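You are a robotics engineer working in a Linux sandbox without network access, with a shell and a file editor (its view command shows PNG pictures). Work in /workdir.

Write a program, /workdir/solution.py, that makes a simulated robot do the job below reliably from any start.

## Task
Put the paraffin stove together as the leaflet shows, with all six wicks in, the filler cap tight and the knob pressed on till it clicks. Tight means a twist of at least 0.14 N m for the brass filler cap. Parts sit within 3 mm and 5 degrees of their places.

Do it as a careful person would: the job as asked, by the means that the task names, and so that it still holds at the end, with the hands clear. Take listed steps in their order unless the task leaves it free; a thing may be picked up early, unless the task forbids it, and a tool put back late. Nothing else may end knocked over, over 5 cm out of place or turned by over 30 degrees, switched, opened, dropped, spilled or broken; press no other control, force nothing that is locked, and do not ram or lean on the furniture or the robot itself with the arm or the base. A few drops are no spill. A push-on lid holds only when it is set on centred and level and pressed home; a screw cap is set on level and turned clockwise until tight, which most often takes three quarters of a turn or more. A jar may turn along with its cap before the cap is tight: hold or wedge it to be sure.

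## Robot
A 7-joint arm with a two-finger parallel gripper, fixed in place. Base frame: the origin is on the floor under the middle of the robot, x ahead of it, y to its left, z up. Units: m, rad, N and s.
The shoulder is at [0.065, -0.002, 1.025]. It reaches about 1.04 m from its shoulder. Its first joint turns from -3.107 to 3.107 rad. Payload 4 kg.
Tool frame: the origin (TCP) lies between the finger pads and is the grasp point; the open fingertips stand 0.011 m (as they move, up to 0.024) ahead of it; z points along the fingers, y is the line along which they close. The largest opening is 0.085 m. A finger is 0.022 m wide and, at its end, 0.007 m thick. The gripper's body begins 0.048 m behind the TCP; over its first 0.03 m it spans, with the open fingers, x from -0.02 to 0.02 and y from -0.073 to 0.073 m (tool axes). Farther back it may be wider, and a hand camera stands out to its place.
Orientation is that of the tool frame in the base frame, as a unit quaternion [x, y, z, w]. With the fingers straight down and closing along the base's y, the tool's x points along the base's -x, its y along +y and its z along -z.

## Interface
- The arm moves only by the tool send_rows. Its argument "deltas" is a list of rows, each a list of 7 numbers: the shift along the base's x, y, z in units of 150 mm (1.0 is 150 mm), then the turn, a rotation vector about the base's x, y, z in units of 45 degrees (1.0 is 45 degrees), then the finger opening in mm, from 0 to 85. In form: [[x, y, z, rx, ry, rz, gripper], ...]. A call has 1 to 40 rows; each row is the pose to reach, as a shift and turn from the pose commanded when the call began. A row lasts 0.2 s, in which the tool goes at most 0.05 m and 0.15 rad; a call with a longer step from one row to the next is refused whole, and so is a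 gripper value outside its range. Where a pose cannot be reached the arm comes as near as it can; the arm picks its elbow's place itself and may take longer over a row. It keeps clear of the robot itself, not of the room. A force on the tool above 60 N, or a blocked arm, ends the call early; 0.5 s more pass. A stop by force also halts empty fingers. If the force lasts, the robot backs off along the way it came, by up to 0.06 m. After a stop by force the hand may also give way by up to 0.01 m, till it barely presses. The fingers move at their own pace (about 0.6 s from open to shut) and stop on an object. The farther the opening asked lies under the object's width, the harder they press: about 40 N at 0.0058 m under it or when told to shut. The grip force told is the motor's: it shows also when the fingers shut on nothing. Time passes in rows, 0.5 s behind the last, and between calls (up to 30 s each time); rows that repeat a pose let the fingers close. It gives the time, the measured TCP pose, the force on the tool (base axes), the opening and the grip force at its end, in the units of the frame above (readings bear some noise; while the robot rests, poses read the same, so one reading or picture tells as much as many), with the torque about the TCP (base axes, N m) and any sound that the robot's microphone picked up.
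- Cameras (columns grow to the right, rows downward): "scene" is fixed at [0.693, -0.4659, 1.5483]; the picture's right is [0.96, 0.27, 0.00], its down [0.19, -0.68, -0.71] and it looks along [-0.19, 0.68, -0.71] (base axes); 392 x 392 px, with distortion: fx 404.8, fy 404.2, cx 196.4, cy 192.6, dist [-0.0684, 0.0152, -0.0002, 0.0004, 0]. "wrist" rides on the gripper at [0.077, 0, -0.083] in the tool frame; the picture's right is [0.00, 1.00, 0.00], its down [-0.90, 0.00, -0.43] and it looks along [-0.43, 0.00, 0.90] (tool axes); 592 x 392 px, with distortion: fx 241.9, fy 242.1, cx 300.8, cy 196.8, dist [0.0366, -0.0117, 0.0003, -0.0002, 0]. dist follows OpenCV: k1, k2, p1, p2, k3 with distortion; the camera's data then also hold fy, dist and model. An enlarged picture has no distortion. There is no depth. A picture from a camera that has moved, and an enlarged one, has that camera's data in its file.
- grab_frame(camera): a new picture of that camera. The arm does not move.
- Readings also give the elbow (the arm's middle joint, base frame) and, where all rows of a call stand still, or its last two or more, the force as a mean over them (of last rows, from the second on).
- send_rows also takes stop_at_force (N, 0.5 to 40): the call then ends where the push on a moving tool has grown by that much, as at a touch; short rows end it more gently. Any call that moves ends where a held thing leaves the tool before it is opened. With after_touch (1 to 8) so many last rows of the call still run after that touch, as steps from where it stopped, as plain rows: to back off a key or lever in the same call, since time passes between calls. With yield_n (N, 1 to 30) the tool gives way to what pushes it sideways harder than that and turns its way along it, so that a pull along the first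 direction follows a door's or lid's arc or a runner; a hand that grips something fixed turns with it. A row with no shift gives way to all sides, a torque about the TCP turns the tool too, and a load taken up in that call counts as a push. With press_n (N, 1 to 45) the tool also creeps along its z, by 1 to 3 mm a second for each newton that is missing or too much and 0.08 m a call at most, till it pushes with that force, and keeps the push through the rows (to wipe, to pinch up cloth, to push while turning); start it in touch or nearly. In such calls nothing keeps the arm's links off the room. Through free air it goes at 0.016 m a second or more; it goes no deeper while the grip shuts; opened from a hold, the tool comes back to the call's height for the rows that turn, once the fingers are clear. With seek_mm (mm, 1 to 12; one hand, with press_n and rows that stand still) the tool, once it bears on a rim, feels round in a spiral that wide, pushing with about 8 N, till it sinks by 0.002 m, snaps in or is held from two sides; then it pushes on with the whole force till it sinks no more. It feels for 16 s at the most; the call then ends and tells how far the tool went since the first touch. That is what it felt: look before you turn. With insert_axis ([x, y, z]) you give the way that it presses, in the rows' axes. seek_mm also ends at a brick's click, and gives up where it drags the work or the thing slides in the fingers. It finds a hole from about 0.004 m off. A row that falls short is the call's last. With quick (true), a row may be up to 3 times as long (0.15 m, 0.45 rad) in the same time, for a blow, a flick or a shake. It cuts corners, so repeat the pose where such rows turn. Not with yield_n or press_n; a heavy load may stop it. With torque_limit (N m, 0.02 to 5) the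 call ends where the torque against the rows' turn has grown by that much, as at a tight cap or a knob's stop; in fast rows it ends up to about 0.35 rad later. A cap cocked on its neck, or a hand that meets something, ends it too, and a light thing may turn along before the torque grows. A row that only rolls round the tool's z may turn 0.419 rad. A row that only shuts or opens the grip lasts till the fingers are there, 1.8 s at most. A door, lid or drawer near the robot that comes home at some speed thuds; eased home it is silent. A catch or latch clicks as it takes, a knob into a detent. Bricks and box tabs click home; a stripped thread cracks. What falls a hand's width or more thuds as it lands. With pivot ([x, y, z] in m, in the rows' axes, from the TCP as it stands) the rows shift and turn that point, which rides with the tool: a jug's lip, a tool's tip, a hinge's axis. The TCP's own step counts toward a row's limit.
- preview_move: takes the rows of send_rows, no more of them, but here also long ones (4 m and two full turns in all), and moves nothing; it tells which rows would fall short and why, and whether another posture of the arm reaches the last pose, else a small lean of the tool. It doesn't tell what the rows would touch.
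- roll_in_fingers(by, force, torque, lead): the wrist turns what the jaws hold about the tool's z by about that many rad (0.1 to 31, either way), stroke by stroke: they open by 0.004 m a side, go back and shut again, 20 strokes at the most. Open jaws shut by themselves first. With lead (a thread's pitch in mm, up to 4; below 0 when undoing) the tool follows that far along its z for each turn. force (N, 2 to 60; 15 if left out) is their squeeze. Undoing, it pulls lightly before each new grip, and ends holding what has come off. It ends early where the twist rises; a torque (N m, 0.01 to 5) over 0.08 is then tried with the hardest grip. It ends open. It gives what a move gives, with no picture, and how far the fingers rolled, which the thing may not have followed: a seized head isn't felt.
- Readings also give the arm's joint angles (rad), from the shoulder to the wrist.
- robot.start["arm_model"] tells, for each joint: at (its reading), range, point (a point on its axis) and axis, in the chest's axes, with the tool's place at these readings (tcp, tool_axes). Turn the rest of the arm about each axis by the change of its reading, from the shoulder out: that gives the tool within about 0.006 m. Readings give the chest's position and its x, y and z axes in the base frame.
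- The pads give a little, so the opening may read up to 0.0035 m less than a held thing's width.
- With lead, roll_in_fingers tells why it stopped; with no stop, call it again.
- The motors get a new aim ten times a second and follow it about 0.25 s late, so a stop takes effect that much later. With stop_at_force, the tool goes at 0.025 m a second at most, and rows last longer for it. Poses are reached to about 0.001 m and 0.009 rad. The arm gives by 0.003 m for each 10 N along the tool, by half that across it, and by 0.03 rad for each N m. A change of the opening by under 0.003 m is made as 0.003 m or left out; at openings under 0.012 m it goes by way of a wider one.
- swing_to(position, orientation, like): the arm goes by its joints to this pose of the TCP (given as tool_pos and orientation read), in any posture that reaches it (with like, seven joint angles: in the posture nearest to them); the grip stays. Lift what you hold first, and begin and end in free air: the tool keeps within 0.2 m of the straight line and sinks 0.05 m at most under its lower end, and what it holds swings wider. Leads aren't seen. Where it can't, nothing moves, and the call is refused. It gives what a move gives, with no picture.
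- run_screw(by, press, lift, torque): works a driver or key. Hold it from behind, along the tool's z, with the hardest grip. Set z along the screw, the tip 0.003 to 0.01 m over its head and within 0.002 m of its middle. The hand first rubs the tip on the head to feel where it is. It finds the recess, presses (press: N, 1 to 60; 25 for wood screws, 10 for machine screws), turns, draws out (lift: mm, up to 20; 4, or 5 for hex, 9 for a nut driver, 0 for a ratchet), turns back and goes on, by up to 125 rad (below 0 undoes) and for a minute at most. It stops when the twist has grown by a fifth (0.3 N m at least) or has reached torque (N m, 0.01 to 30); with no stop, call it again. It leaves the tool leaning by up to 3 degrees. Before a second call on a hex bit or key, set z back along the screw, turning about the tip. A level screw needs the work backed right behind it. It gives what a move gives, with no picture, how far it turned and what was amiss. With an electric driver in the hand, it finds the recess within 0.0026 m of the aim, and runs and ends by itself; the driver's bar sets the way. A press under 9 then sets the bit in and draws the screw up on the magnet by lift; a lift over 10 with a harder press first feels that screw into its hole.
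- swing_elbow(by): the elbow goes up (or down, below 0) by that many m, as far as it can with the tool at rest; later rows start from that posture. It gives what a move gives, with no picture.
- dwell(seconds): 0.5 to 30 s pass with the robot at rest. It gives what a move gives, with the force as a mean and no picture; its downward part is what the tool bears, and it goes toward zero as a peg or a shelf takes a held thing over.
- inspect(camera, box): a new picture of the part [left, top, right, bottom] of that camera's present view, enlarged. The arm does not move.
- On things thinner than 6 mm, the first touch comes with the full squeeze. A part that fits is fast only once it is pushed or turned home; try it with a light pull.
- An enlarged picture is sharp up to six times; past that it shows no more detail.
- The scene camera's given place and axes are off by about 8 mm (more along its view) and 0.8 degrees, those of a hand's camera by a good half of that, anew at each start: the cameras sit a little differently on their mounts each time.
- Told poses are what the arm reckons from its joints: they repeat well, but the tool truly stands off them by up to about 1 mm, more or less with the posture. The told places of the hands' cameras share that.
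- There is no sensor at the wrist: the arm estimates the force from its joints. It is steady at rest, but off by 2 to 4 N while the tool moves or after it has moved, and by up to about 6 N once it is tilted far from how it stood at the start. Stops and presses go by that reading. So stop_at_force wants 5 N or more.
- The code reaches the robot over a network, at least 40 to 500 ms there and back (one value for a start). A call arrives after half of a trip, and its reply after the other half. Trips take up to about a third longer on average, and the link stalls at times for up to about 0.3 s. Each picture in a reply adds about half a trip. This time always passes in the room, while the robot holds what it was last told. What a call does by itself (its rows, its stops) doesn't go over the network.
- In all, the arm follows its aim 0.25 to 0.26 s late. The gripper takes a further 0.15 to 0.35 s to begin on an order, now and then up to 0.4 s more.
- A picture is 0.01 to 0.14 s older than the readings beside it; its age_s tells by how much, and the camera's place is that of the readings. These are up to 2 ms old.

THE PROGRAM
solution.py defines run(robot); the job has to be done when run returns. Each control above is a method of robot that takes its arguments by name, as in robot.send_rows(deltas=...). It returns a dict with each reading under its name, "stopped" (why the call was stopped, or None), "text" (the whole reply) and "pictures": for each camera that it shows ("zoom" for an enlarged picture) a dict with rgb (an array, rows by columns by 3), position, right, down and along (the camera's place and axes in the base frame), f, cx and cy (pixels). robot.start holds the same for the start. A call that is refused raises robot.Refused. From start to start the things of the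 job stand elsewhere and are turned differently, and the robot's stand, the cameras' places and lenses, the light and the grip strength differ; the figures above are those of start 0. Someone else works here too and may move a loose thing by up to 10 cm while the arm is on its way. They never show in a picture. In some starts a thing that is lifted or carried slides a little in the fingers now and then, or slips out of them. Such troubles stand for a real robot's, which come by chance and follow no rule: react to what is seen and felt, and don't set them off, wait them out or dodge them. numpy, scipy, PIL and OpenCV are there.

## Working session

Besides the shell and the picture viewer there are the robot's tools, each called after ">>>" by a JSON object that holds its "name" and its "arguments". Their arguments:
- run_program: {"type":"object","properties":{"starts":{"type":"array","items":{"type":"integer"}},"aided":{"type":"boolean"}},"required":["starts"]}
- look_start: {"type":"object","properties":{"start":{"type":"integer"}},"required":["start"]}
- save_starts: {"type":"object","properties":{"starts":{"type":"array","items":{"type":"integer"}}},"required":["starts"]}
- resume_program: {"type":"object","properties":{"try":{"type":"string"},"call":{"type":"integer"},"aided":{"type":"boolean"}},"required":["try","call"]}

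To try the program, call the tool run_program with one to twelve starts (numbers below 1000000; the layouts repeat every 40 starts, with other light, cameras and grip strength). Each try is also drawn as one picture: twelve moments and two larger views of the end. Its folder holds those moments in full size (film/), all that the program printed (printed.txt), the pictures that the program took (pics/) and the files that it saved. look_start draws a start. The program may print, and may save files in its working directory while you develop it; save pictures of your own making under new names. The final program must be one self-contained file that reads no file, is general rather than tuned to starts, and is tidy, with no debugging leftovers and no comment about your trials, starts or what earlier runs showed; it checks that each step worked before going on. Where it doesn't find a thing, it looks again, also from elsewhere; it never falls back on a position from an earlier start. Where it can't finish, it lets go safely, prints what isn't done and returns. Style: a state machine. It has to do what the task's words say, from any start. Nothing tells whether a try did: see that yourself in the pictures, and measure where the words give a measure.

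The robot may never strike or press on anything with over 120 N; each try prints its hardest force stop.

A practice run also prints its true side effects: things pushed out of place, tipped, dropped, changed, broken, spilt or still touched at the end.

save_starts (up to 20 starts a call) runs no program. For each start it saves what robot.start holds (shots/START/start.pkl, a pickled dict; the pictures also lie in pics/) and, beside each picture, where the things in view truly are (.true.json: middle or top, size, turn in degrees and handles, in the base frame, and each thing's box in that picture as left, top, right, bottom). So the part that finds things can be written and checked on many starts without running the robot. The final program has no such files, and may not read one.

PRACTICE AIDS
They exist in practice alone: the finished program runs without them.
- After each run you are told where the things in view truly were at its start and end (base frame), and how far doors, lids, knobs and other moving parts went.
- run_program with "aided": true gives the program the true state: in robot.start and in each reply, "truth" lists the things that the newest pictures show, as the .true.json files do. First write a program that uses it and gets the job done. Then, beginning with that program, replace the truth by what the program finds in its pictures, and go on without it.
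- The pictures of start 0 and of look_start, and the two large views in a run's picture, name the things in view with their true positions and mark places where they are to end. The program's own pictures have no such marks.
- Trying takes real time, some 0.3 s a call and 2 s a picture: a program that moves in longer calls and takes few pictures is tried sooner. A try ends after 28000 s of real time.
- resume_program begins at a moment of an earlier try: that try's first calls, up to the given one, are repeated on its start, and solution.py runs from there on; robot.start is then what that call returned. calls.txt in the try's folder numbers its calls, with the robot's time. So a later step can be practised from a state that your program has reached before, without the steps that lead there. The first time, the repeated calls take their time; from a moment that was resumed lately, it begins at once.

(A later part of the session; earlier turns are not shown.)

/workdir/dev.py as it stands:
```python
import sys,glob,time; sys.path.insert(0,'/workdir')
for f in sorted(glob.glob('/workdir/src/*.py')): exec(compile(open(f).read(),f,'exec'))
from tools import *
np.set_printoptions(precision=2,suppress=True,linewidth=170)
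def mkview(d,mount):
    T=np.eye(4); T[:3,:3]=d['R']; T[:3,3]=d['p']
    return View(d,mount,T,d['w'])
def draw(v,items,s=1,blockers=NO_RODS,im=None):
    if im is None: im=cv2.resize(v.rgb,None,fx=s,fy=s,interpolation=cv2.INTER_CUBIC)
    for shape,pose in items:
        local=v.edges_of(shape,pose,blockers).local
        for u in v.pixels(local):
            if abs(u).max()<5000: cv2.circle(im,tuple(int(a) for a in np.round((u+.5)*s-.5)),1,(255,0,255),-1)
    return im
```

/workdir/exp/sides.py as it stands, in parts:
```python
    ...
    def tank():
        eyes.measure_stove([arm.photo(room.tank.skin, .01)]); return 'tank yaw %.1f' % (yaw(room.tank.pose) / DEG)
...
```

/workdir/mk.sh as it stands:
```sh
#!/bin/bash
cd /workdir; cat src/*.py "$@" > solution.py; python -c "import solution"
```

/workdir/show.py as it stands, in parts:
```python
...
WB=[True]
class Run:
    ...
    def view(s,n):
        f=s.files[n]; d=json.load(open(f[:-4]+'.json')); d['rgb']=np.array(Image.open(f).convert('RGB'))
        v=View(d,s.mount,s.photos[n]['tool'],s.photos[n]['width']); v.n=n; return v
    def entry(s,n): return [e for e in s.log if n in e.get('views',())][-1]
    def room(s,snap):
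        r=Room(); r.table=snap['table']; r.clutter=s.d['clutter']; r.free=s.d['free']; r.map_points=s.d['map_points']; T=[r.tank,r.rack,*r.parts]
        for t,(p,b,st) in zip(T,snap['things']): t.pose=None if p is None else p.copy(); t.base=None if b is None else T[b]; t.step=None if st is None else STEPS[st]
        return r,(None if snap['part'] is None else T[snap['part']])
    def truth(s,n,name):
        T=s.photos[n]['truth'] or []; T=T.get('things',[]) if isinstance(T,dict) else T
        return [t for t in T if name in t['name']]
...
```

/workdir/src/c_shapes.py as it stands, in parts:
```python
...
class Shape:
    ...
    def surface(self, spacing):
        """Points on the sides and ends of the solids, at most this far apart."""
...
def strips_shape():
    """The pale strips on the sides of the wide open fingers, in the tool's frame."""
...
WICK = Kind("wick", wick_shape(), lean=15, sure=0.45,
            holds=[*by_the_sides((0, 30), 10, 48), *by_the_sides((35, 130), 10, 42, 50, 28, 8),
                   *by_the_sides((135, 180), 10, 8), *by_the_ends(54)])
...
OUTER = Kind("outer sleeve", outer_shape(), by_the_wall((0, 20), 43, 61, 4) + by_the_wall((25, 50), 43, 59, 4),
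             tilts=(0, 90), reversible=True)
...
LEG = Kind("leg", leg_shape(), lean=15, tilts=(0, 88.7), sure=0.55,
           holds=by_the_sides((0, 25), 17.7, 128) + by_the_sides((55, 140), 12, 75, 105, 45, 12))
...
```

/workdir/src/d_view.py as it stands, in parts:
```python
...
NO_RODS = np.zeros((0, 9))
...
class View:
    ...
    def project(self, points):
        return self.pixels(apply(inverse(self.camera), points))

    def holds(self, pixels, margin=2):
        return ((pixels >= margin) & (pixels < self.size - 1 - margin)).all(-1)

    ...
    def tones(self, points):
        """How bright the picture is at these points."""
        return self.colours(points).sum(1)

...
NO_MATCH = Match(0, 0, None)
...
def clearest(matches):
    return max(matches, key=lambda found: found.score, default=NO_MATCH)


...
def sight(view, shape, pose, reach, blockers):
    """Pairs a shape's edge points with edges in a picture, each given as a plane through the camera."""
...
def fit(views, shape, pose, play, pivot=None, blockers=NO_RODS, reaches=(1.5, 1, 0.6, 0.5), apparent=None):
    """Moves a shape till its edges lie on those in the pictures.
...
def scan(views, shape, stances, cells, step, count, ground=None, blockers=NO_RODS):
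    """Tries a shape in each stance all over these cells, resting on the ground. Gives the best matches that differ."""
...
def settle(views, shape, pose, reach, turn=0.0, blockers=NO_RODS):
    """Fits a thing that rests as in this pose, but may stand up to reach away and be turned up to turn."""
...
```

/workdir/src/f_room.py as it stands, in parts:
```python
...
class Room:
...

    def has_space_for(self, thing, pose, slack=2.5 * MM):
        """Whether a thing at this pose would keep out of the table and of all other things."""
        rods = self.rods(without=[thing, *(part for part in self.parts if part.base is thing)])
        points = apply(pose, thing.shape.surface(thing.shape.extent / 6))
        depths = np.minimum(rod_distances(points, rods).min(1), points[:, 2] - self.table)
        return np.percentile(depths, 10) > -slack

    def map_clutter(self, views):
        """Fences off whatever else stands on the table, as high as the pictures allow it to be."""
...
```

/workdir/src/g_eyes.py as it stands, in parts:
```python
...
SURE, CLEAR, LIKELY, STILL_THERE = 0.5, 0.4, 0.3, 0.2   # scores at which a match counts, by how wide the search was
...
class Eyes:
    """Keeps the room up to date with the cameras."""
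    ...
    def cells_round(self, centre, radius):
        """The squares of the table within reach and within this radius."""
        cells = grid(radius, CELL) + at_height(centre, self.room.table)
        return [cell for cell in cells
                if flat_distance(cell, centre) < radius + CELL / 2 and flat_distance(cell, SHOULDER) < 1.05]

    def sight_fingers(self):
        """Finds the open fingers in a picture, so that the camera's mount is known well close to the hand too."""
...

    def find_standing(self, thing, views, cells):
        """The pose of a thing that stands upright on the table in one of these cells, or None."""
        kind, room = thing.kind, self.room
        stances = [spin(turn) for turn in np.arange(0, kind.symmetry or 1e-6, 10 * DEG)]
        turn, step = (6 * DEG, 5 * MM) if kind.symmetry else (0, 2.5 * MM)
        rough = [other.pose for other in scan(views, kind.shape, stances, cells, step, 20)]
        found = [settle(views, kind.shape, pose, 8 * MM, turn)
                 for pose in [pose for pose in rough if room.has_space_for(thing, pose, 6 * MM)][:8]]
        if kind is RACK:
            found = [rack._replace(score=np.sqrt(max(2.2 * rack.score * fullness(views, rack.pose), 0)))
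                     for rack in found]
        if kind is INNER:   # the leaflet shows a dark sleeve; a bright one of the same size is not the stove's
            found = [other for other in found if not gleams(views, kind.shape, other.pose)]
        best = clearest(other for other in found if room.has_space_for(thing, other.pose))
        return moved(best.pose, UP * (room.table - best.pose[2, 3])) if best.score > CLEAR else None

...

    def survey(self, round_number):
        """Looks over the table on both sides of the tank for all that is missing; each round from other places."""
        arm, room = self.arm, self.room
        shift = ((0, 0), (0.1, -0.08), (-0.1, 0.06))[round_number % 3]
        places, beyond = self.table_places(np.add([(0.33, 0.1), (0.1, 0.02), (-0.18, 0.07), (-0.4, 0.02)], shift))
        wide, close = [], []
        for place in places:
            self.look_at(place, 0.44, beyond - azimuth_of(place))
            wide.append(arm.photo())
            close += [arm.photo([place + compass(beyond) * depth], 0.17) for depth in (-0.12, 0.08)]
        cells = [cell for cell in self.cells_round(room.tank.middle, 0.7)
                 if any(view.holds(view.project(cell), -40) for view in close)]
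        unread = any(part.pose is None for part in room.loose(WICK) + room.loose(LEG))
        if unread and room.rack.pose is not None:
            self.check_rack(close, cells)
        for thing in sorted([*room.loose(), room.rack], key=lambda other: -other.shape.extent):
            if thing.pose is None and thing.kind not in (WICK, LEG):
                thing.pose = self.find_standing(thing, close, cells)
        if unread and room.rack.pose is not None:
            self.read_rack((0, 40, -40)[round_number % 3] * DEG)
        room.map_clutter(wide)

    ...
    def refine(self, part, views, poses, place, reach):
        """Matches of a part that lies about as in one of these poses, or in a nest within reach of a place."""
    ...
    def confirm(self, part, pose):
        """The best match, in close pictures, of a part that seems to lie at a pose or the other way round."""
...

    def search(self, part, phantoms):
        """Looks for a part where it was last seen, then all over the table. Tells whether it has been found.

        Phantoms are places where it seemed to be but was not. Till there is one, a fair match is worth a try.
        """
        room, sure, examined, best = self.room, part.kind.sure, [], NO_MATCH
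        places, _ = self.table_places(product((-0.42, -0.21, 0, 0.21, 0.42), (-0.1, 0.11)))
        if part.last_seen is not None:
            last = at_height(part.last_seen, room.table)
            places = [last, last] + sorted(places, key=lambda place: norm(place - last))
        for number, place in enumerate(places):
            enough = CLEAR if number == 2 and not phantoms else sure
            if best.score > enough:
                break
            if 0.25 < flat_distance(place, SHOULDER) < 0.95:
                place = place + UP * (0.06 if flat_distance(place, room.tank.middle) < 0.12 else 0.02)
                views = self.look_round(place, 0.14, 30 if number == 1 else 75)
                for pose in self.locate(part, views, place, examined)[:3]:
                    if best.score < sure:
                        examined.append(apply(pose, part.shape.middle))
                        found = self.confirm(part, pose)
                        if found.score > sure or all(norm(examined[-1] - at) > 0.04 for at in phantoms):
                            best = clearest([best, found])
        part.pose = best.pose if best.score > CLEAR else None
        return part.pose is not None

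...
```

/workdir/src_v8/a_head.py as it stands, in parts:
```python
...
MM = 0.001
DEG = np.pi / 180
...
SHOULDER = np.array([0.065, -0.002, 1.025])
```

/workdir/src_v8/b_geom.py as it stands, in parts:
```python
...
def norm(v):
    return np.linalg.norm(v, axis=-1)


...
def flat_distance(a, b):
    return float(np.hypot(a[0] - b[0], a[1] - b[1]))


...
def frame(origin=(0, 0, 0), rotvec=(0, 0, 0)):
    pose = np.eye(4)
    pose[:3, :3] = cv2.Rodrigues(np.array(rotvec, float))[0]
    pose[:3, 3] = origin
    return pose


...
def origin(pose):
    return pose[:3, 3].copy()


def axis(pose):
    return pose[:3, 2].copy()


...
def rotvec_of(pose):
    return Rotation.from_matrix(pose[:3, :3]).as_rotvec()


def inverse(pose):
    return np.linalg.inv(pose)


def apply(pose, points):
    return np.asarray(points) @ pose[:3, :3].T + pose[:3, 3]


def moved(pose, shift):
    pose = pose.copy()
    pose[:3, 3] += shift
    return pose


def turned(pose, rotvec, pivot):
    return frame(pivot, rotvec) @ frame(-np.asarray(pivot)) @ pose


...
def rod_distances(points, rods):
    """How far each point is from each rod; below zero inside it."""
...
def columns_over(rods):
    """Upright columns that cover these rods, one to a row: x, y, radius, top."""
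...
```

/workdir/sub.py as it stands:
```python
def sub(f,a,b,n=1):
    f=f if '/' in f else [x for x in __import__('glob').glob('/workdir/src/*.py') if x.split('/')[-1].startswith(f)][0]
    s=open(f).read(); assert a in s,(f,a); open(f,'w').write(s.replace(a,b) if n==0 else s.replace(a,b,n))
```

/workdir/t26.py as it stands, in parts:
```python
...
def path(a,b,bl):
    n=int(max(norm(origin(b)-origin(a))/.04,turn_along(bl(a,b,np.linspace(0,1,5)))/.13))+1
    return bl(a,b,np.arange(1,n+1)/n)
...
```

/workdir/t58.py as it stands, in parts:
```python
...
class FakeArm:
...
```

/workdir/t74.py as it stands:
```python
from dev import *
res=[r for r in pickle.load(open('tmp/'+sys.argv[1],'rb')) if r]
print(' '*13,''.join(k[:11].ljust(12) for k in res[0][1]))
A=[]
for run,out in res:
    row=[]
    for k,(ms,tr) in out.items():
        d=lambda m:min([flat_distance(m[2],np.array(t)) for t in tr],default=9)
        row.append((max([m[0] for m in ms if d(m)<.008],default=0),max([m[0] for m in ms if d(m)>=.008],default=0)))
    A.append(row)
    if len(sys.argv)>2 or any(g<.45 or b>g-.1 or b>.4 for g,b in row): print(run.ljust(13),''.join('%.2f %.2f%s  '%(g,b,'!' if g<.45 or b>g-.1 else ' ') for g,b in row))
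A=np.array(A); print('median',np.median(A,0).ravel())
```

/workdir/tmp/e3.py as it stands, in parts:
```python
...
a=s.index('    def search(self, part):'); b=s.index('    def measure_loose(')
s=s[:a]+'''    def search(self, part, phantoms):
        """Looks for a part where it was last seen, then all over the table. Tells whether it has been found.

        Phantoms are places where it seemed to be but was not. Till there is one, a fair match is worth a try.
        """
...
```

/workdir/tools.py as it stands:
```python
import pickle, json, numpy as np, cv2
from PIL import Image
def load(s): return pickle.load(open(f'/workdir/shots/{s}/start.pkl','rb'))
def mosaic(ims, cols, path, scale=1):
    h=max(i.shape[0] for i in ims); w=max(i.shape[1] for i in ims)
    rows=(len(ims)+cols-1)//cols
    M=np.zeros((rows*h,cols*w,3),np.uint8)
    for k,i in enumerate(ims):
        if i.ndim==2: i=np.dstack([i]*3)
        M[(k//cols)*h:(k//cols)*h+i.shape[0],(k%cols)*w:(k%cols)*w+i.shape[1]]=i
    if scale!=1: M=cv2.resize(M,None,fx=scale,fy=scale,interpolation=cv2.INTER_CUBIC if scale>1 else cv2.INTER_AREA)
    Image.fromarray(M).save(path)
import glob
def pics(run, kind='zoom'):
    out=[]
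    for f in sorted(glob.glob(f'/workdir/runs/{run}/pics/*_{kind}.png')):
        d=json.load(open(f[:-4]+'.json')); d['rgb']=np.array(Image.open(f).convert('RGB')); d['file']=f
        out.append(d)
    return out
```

```bash
cd /workdir && cat > t77.py <<'EOF'
from t58 import *
import dev
ims=[]
for run in sys.argv[1:]:
    R=Run(run); room,_=R.room([e for e in R.log if 'snap' in e][0]['snap'])
    first=min(n for n in range(2,14) if abs(R.view(n).focal-R.view(0).focal)<1 and abs(R.view(n-1).focal-R.view(0).focal)>1 and n>=6)
    arm=FakeArm(R); E=Eyes(arm,room); R.mount.offset=np.eye(4); arm.queue=[first-5]
    f0=dev.fit; kept=[]
    def f(*a,**k): kept.append(f0(*a,**k)); return kept[-1]
    dev.fit=f; E.sight_fingers(); dev.fit=f0
    v=R.view(first-5); rel=inverse(v.tool)@kept[0].pose; print(run,v.width,kept[0].score,origin(rel)*1e3,rotvec_of(rel)/DEG)
    v.tool=None
    im=draw(v,[(strips_shape(),kept[0].pose)],5)
    ims.append(np.hstack([im[225*5:340*5,125*5:225*5],im[225*5:340*5,370*5:470*5]]))
mosaic(ims,2,'/workdir/tmp/show.png',.8)
EOF
python t77.py 030_start160 030_start161 030_start163 030_start164
```

```text
030_start160 0.0852 0.5520293894380771 [-0.07 -0.88 -3.31] [-0.38 -0.14  0.51]
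030_start161 0.0851 0.6127535993075296 [-0.74 -7.    3.06] [-0.22 -0.05  0.17]
030_start163 0.0853 0.6169016467760452 [-0.04 -2.46 -4.56] [ 0.09 -0.02 -0.14]
030_start164 0.0851 0.6141987814627471 [-1.87  2.31 -0.09] [ 0.04 -0.09 -0.1 ]
```

View /workdir/tmp/show.png

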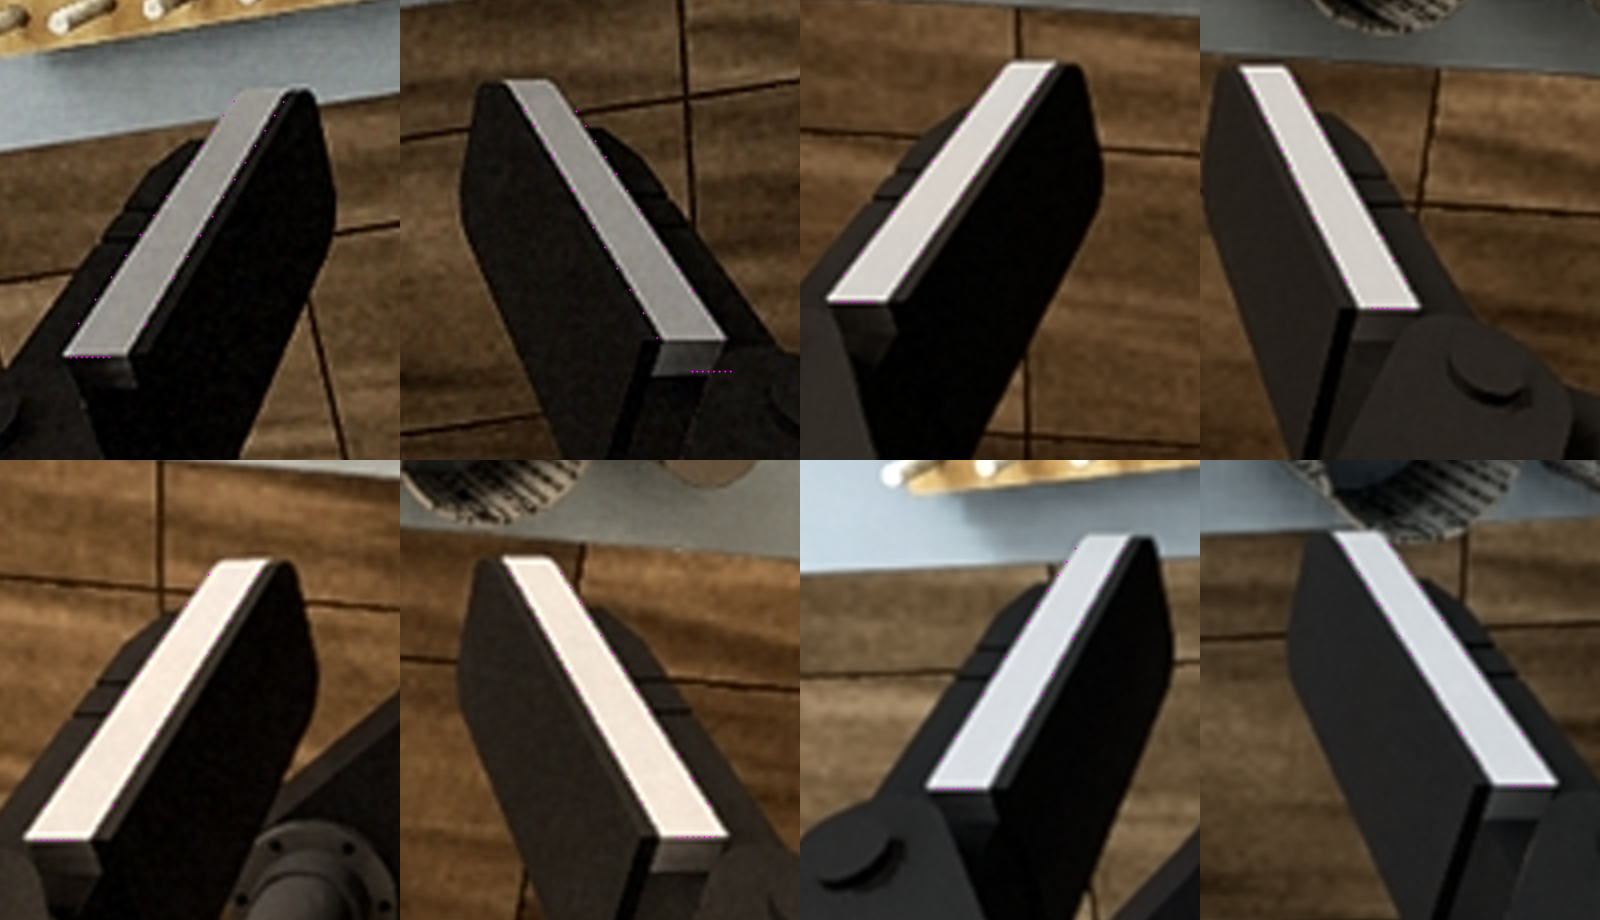

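```bash
cd /workdir && cat > t78.py <<'EOF'
from t58 import *
import dev
from multiprocessing import Pool
WB[0]=False
strips=strips_shape()
def old(view,tool):
    shifts = np.array(list(product(np.arange(-14, 14.1) * MM, repeat=3)))
    inside, outside = (apply(tool, strips.edges[:, 0:3] + strips.edges[:, 6:9] * out) for out in (-MM, MM))
    contrast = np.mean([np.clip(np.log((view.tones(a + shifts) + 9) / (view.tones(b + shifts) + 9)), -0.7, 0.7) for a, b in zip(inside, outside)], 0)
    return fit([view], strips, moved(tool, shifts[contrast.argmax()]), (2, 2, 2, 1, 1, 1))
def new(view,tool):
    shifts = np.array(list(product(np.arange(-14, 14.1) * MM, repeat=3))); found=[]
    for roll in (0,-1,1):
        pose=turned(tool,axis(view.camera)*roll*DEG,origin(view.camera))
        inside, outside = (apply(pose, strips.edges[:, 0:3] + strips.edges[:, 6:9] * out) for out in (-MM, MM))
        contrast = sum(np.maximum(view.tones(a + shifts) - view.tones(b + shifts),0) for a, b in zip(inside, outside))
        found.append(fit([view], strips, moved(pose, shifts[contrast.argmax()]), (2, 2, 2, 1, 1, 1)))
    return clearest(found)
def one(run):
    try: R=Run(run)
    except Exception: return ''
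    first=min(n for n in range(2,14) if abs(R.view(n).focal-R.view(0).focal)<1 and abs(R.view(n-1).focal-R.view(0).focal)>1 and n>=6)
    R.mount.offset=np.eye(4); s=run.ljust(13)
    for f in (old,new):
        out=[]
        for n in (first-5 if abs(R.view(first-5).focal-R.view(0).focal)<1 else first-6,first,first+6):
            v=R.view(n); tool=v.tool; v.tool=None; m=f(v,tool); out.append((m.score,apply(inverse(tool)@m.pose,strips.skin)))
        s+=' | %s spread %.1f'%(np.array([o[0] for o in out]),1e3*max(norm(a[1]-b[1]).max() for a in out for b in out))
    return s
if __name__=='__main__':
    runs=[d.split('/')[-1] for p in sys.argv[1:] for d in sorted(glob.glob('runs/'+p+'*'))]
    with Pool(2) as P: print('\n'.join(P.map(one,runs,1)))
EOF
export OMP_NUM_THREADS=1; time python t78.py 025 026 027 028 029 030
```

```text
025_start10   | [0.61 0.61 0.59] spread 0.7 | [0.61 0.61 0.59] spread 0.9
025_start11   | [0.59 0.59 0.59] spread 1.2 | [0.59 0.59 0.59] spread 1.2
025_start12   | [0.6  0.61 0.59] spread 0.3 | [0.6 0.6 0.6] spread 0.5
025_start13   | [0.6  0.61 0.6 ] spread 0.4 | [0.6  0.61 0.6 ] spread 0.5
025_start14   | [0.6  0.61 0.61] spread 0.8 | [0.61 0.61 0.61] spread 1.1
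025_start9    | [0.6 0.6 0.6] spread 0.4 | [0.61 0.6  0.61] spread 0.5
026_start16   | [0.62 0.61 0.61] spread 0.6 | [0.62 0.61 0.61] spread 0.6
026_start17   | [0.61 0.61 0.6 ] spread 0.6 | [0.61 0.61 0.6 ] spread 0.6
026_start18   | [0.62 0.62 0.61] spread 0.3 | [0.62 0.62 0.61] spread 0.9
026_start19   | [0.61 0.61 0.56] spread 1.0 | [0.61 0.61 0.59] spread 0.9
027_start42   | [0.6 0.6 0.6] spread 0.5 | [0.6 0.6 0.6] spread 0.8
027_start45   | [0.62 0.62 0.61] spread 0.8 | [0.62 0.62 0.61] spread 0.9
027_start47   | [0.61 0.61 0.6 ] spread 0.7 | [0.61 0.61 0.6 ] spread 0.8
027_start51   | [0.61 0.61 0.61] spread 0.4 | [0.61 0.61 0.61] spread 0.4
027_start53   | [0.6  0.61 0.61] spread 0.7 | [0.61 0.61 0.61] spread 0.7
027_start58   | [0.61 0.61 0.61] spread 0.5 | [0.61 0.61 0.61] spread 0.5
028_start80   | [0.62 0.62 0.61] spread 0.7 | [0.61 0.62 0.6 ] spread 0.8
028_start81   | [0.62 0.62 0.61] spread 0.5 | [0.62 0.62 0.61] spread 0.5
028_start82   | [0.61 0.62 0.62] spread 0.5 | [0.61 0.62 0.62] spread 0.6
028_start83   | [0.61 0.61 0.61] spread 0.4 | [0.61 0.61 0.61] spread 0.7
028_start84   | [0.61 0.61 0.61] spread 0.8 | [0.61 0.61 0.61] spread 0.9
028_start85   | [0.6 0.6 0.6] spread 0.7 | [0.6 0.6 0.6] spread 0.9
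028_start86   | [0.6  0.61 0.59] spread 0.9 | [0.6  0.61 0.59] spread 0.8
028_start87   | [0.59 0.6  0.59] spread 0.9 | [0.59 0.6  0.6 ] spread 1.5
028_start88   | [0.6  0.6  0.59] spread 0.5 | [0.6  0.59 0.59] spread 0.7
028_start95   | [0.61 0.62 0.61] spread 0.4 | [0.61 0.62 0.6 ] spread 0.4
028_start96   | [0.61 0.61 0.6 ] spread 0.4 | [0.61 0.61 0.6 ] spread 0.4
028_start97   | [0.61 0.61 0.61] spread 0.4 | [0.61 0.61 0.61] spread 0.4
029_start124  | [0.6  0.61 0.6 ] spread 0.8 | [0.61 0.61 0.6 ] spread 0.6
029_start131  | [0.62 0.62 0.62] spread 0.6 | [0.62 0.62 0.62] spread 0.6
029_start134  | [0.61 0.61 0.59] spread 0.8 | [0.61 0.61 0.59] spread 1.1
029_start89   | [0.6 0.6 0.6] spread 0.6 | [0.61 0.6  0.6 ] spread 0.6
029_start90   | [0.62 0.62 0.62] spread 0.9 | [0.62 0.62 0.62] spread 0.9
029_start91   | [0.61 0.62 0.61] spread 1.0 | [0.61 0.62 0.61] spread 1.0
029_start92   | [0.62 0.62 0.61] spread 1.1 | [0.62 0.62 0.62] spread 1.2
029_start93   | [0.62 0.62 0.61] spread 0.6 | [0.62 0.62 0.61] spread 0.6
029_start94   | [0.59 0.59 0.58] spread 0.6 | [0.59 0.6  0.58] spread 0.6
029_start96   | [0.61 0.6  0.6 ] spread 0.7 | [0.61 0.61 0.6 ] spread 0.8
029_start98   | [0.62 0.62 0.62] spread 0.9 | [0.62 0.62 0.62] spread 1.0
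029_start99   | [0.61 0.6  0.6 ] spread 0.4 | [0.61 0.6  0.61] spread 0.6
030_start160  | [0.55 0.61 0.56] spread 2.8 | [0.6  0.62 0.59] spread 0.6
030_start161  | [0.61 0.61 0.61] spread 0.6 | [0.61 0.61 0.61] spread 0.7
030_start162  | [0.59 0.6  0.59] spread 0.7 | [0.59 0.6  0.6 ] spread 0.8
030_start163  | [0.62 0.61 0.61] spread 0.5 | [0.62 0.62 0.61] spread 0.5
030_start164  | [0.61 0.61 0.61] spread 0.9 | [0.61 0.61 0.62] spread 1.1
030_start165  | [0.6 0.6 0.6] spread 0.9 | [0.6 0.6 0.6] spread 0.9
030_start166  | [0.6  0.59 0.6 ] spread 0.6 | [0.6 0.6 0.6] spread 0.6
030_start167  | [0.6  0.59 0.6 ] spread 0.4 | [0.6  0.6  0.61] spread 0.6
030_start168  | [0.61 0.6  0.61] spread 0.7 | [0.61 0.6  0.61] spread 0.8
030_start169  | [0.62 0.61 0.6 ] spread 0.6 | [0.62 0.61 0.6 ] spread 0.8
030_start170  | [0.6  0.61 0.59] spread 0.6 | [0.6  0.61 0.6 ] spread 0.9
030_start89   | [0.6 0.6 0.6] spread 0.7 | [0.6 0.6 0.6] spread 0.7
real	1m19.235s
user	2m34.935s
sys	0m1.136s
```

```bash
cd /workdir && python - <<'EOF'
import sys; sys.path.insert(0,'/workdir')
from sub import sub
sub('g_','''        shifts = np.array(list(product(np.arange(-14, 14.1) * MM, repeat=3)))
        inside, outside = (apply(arm.tool, strips.edges[:, 0:3] + strips.edges[:, 6:9] * out) for out in (-MM, MM))
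        contrast = np.mean([np.clip(np.log((view.tones(a + shifts) + 9) / (view.tones(b + shifts) + 9)), -0.7, 0.7)
                            for a, b in zip(inside, outside)], 0)
        found = fit([view], strips, moved(arm.tool, shifts[contrast.argmax()]), (2, 2, 2, 1, 1, 1))
        if contrast.max() > 0.4:
            _, points, planes, weights = sight(view, strips, found.pose, 0.5 * MM, NO_RODS)
''','''        shifts, found = np.array(list(product(np.arange(-14, 14.1) * MM, repeat=3))), NO_MATCH
        for roll in (0, -DEG, DEG):
            pose = turned(arm.tool, axis(view.camera) * roll, origin(view.camera))
            inside, outside = (apply(pose, strips.edges[:, 0:3] + strips.edges[:, 6:9] * out) for out in (-MM, MM))
            contrast = sum(np.maximum(view.tones(a + shifts) - view.tones(b + shifts), 0)
                           for a, b in zip(inside, outside))
            found = clearest([found, fit([view], strips, moved(pose, shifts[contrast.argmax()]), (2, 2, 2, 1, 1, 1))])
        if found.score > 0.57:
            _, points, planes, weights = sight(view, strips, found.pose, 0.5 * MM, NO_RODS)
''')
EOF
grep -n "on_table\|\.free\b" src/*.py exp/*.py show.py
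```

```text
src/f_room.py:40:        free = cv2.resize(room.free.astype(np.uint8), None, fx=MAP_STEP / self.STEP, fy=MAP_STEP / self.STEP)
src/f_room.py:47:        self.on_table = free > 0
src/f_room.py:68:        shifts = shifts[self.on_table[self._cells(middle + shifts)]]
src/f_room.py:81:        return np.exp(-self.clearance(points) / 0.03) + 4 * ~self.on_table[self._cells(points)]
src/f_room.py:95:        self.map_points = self.free = None
src/f_room.py:203:        self.map_points, self.free = points, ndimage.binary_closing(free, np.ones((3, 3))) & within
exp/hooks.py:141:        pickle.dump(dict(log=DEV['log'], photos=DEV['photos'], clutter=r.clutter, free=r.free, map_points=r.map_points, cam=job.arm.camera_in_tool), open('log.pkl', 'wb'))
show.py:17:        r=Room(); r.table=snap['table']; r.clutter=s.d['clutter']; r.free=s.d['free']; r.map_points=s.d['map_points']; T=[r.tank,r.rack,*r.parts]
```

```bash
cd /workdir && python - <<'EOF'
import sys; sys.path.insert(0,'/workdir')
from sub import sub
sub('f_','''    def has_space_for(self, thing, pose, slack=2.5 * MM):
        """Whether a thing at this pose would keep out of the table and of all other things."""
        rods = self.rods(without=[thing, *(part for part in self.parts if part.base is thing)])
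        points = apply(pose, thing.shape.surface(thing.shape.extent / 6))
        depths = np.minimum(rod_distances(points, rods).min(1), points[:, 2] - self.table)
        return np.percentile(depths, 10) > -slack
''','''    def rods_beside(self, thing):
        return self.rods(without=[thing, *(part for part in self.parts if part.base is thing)])

    def has_space_for(self, thing, pose, slack=2.5 * MM):
        """Whether a thing at this pose would keep out of the table and of all other things."""
        points = apply(pose, thing.shape.surface(thing.shape.extent / 6))
        depths = np.minimum(rod_distances(points, self.rods_beside(thing)).min(1), points[:, 2] - self.table)
        return np.percentile(depths, 10) > -slack

    def stands_apart(self, thing, pose, slack=2.5 * MM):
        """Whether a thing at this pose would have space, and would not stand within another."""
        columns = columns_over(self.rods_beside(thing))
        return (norm(columns[:, :2] - pose[:2, 3]) > columns[:, 2]).all() and self.has_space_for(thing, pose, slack)

    def is_cluttered(self, point):
        return not self.free.ravel()[norm(self.map_points - point).argmin()]
''')
sub('g_','''    def find_standing(self, thing, views, cells):
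        """The pose of a thing that stands upright on the table in one of these cells, or None."""''','''    def find_standing(self, thing, views, cells, among_clutter=False):
        """The pose of a thing that stands upright on the table in one of these cells, or None."""''')
sub('g_','''        rough = [other.pose for other in scan(views, kind.shape, stances, cells, step, 20)]
        found = [settle(views, kind.shape, pose, 8 * MM, turn)
                 for pose in [pose for pose in rough if room.has_space_for(thing, pose, 6 * MM)][:8]]
''','''        rough = [other.pose for other in scan(views, kind.shape, stances, cells, step, 20)
                 if room.stands_apart(thing, other.pose, 6 * MM)
                 and (not among_clutter or room.is_cluttered(origin(other.pose)))]
        found = [settle(views, kind.shape, pose, 8 * MM, turn) for pose in rough[:8]]
''')
sub('g_','''        best = clearest(other for other in found if room.has_space_for(thing, other.pose))
''','''        best = clearest(other for other in found if room.stands_apart(thing, other.pose))
''')
sub('g_','''    def survey(self, round_number):
        """Looks over the table on both sides of the tank for all that is missing; each round from other places."""
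        arm, room = self.arm, self.room
        shift = ((0, 0), (0.1, -0.08), (-0.1, 0.06))[round_number % 3]
        places, beyond''','''    def overview(self, shift=(0, 0)):
        """Wide and close pictures of the table on both sides of the tank, and the cells that the close ones show."""
        arm, room = self.arm, self.room
        places, beyond''')
sub('g_','''        cells = [cell for cell in self.cells_round(room.tank.middle, 0.7)
                 if any(view.holds(view.project(cell), -40) for view in close)]
        unread''','''        return wide, close, [cell for cell in self.cells_round(room.tank.middle, 0.7)
                             if any(view.holds(view.project(cell), -40) for view in close)]

    def survey(self, round_number):
        """Looks over the table for all that is missing; each round from other places."""
        room = self.room
        wide, close, cells = self.overview(((0, 0), (0.1, -0.08), (-0.1, 0.06))[round_number % 3])
        unread''')
sub('g_','''    def search(self, part, phantoms):
        """Looks for a part where it was last seen, then all over the table. Tells whether it has been found.
''','''    def find_among_clutter(self, part):
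        """Whether a part stands among what was taken for clutter. If so, the clutter is mapped anew."""
        wide, close, cells = self.overview()
        pose = self.find_standing(part, close, cells, among_clutter=True)
        found = NO_MATCH if pose is None else self.confirm(part, pose)
        if found.score > SURE:
            part.pose = found.pose
            self.room.map_clutter(wide)
        return found.score > SURE

    def search(self, part, phantoms):
        """Looks for a part where it was last seen, then all over the table. Tells whether it has been found.
''')
sub('g_','''                break
            if 0.25 < flat_distance(place, SHOULDER) < 0.95:
''','''                break
            if number == 2 and part.kind not in (WICK, LEG) and self.find_among_clutter(part):
                return True
            if 0.25 < flat_distance(place, SHOULDER) < 0.95:
''')
EOF
./mk.sh exp/hooks.py; python - <<'EOF'
import sys; sys.path.insert(0,'/workdir')
from t58 import *
R=Run('030_start166')
print([(n,R.truth(n,'outer')[0]['centre']) for n in range(0,130) if R.truth(n,'outer')][:30])
room,part=R.room(R.entry(236)['snap']); E=Eyes(FakeArm(R),room)
print(room.is_cluttered(np.array([.413,.181,.74])))
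f=E.refine(part,[R.view(n) for n in (236,237,238)],[frame((.413,.181,room.table))],np.array([.413,.181,.74]),.02); print([m.score for m in f])
R=Run('030_start89'); room,part=R.room(R.entry(120)['snap']); E=Eyes(FakeArm(R),room)
f=E.refine(part,[R.view(n) for n in (120,121,122)],[frame((.531,.14,room.table))],np.array([.531,.14,.74]),.02); print([(m.score,origin(m.pose)*1e3) for m in f])
print(settle([R.view(115)],OUTER.shape,frame((.531,.14,room.table)),8*MM).score)
EOF
```

```text
[(0, [0.478, 0.16, 0.775]), (1, [0.478, 0.16, 0.775]), (2, [0.478, 0.16, 0.775]), (3, [0.478, 0.16, 0.775]), (4, [0.478, 0.16, 0.775]), (5, [0.478, 0.16, 0.775]), (6, [0.478, 0.16, 0.775]), (7, [0.478, 0.16, 0.775]), (8, [0.478, 0.16, 0.775]), (9, [0.478, 0.16, 0.775]), (10, [0.478, 0.16, 0.775]), (11, [0.478, 0.16, 0.775]), (12, [0.478, 0.16, 0.775]), (13, [0.478, 0.16, 0.775]), (14, [0.478, 0.16, 0.775]), (15, [0.478, 0.16, 0.775]), (16, [0.478, 0.16, 0.775]), (17, [0.478, 0.16, 0.775]), (18, [0.478, 0.16, 0.775]), (19, [0.478, 0.16, 0.775]), (20, [0.413, 0.181, 0.775]), (21, [0.413, 0.181, 0.775]), (22, [0.413, 0.181, 0.775]), (23, [0.413, 0.181, 0.775]), (24, [0.413, 0.181, 0.775]), (25, [0.413, 0.181, 0.775]), (26, [0.413, 0.181, 0.775]), (27, [0.413, 0.181, 0.775]), (28, [0.413, 0.181, 0.775]), (29, [0.413, 0.181, 0.775])]
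True
[np.float64(0.7295991196858548), np.float64(0.7259320064624514)]
[(np.float64(0.6413388321273912), array([530.98, 140.08, 739.79])), (np.float64(0.6434289813500979), array([530.85, 139.94, 739.97]))]
0.6275937610351393
```

```bash
cd /workdir && export OMP_NUM_THREADS=1; (time python t73.py sv2.pkl 025 026 027 028 029 030; python t74.py sv2.pkl) > tmp/sv2.txt 2>&1; cat tmp/sv2.txt
```

```text
Still running in the background as job /tmp/bash_jobs.1000/a8105f59c5f1 (pid 11470).
```

```bash
cd /workdir && cat tmp/sv2.txt
```

```text
real	29m8.601s
user	57m18.463s
sys	0m2.926s
              rack        top ring    chimney     pan support outer sleev inner sleev filler cap  knob        
026_start16   0.62 0.42   0.85 0.09   0.73 0.23   0.79 0.19   0.58 0.23   0.62 0.26   0.75 0.27   0.74 0.21   
026_start18   0.58 0.29   0.82 0.21   0.72 0.20   0.78 0.23   0.62 0.20   0.61 0.41   0.80 0.25   0.72 0.16   
028_start82   0.57 0.42   0.71 0.28   0.59 0.23   0.78 0.00   0.52 0.23   0.63 0.27   0.76 0.26   0.65 0.14   
028_start85   0.45 0.31!  0.76 0.00   0.68 0.19   0.76 0.21   0.62 0.19   0.65 0.28   0.73 0.22   0.76 0.20   
029_start89   0.00 0.61!  0.81 0.00   0.74 0.16   0.80 0.27   0.51 0.19   0.54 0.27   0.72 0.22   0.69 0.18   
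030_start160  0.41 0.30!  0.51 0.00   0.45 0.21!  0.71 0.18   0.46 0.28   0.00 0.56!  0.53 0.27   0.41 0.18!  
030_start162  0.70 0.49   0.82 0.11   0.72 0.17   0.80 0.00   0.52 0.20   0.62 0.22   0.79 0.28   0.69 0.15   
030_start89   0.65 0.42   0.85 0.00   0.76 0.19   0.80 0.28   0.53 0.24   0.60 0.25   0.75 0.23   0.59 0.16   
median [0.6  0.32 0.82 0.09 0.73 0.17 0.79 0.21 0.59 0.22 0.65 0.27 0.77 0.25 0.72 0.18]
```

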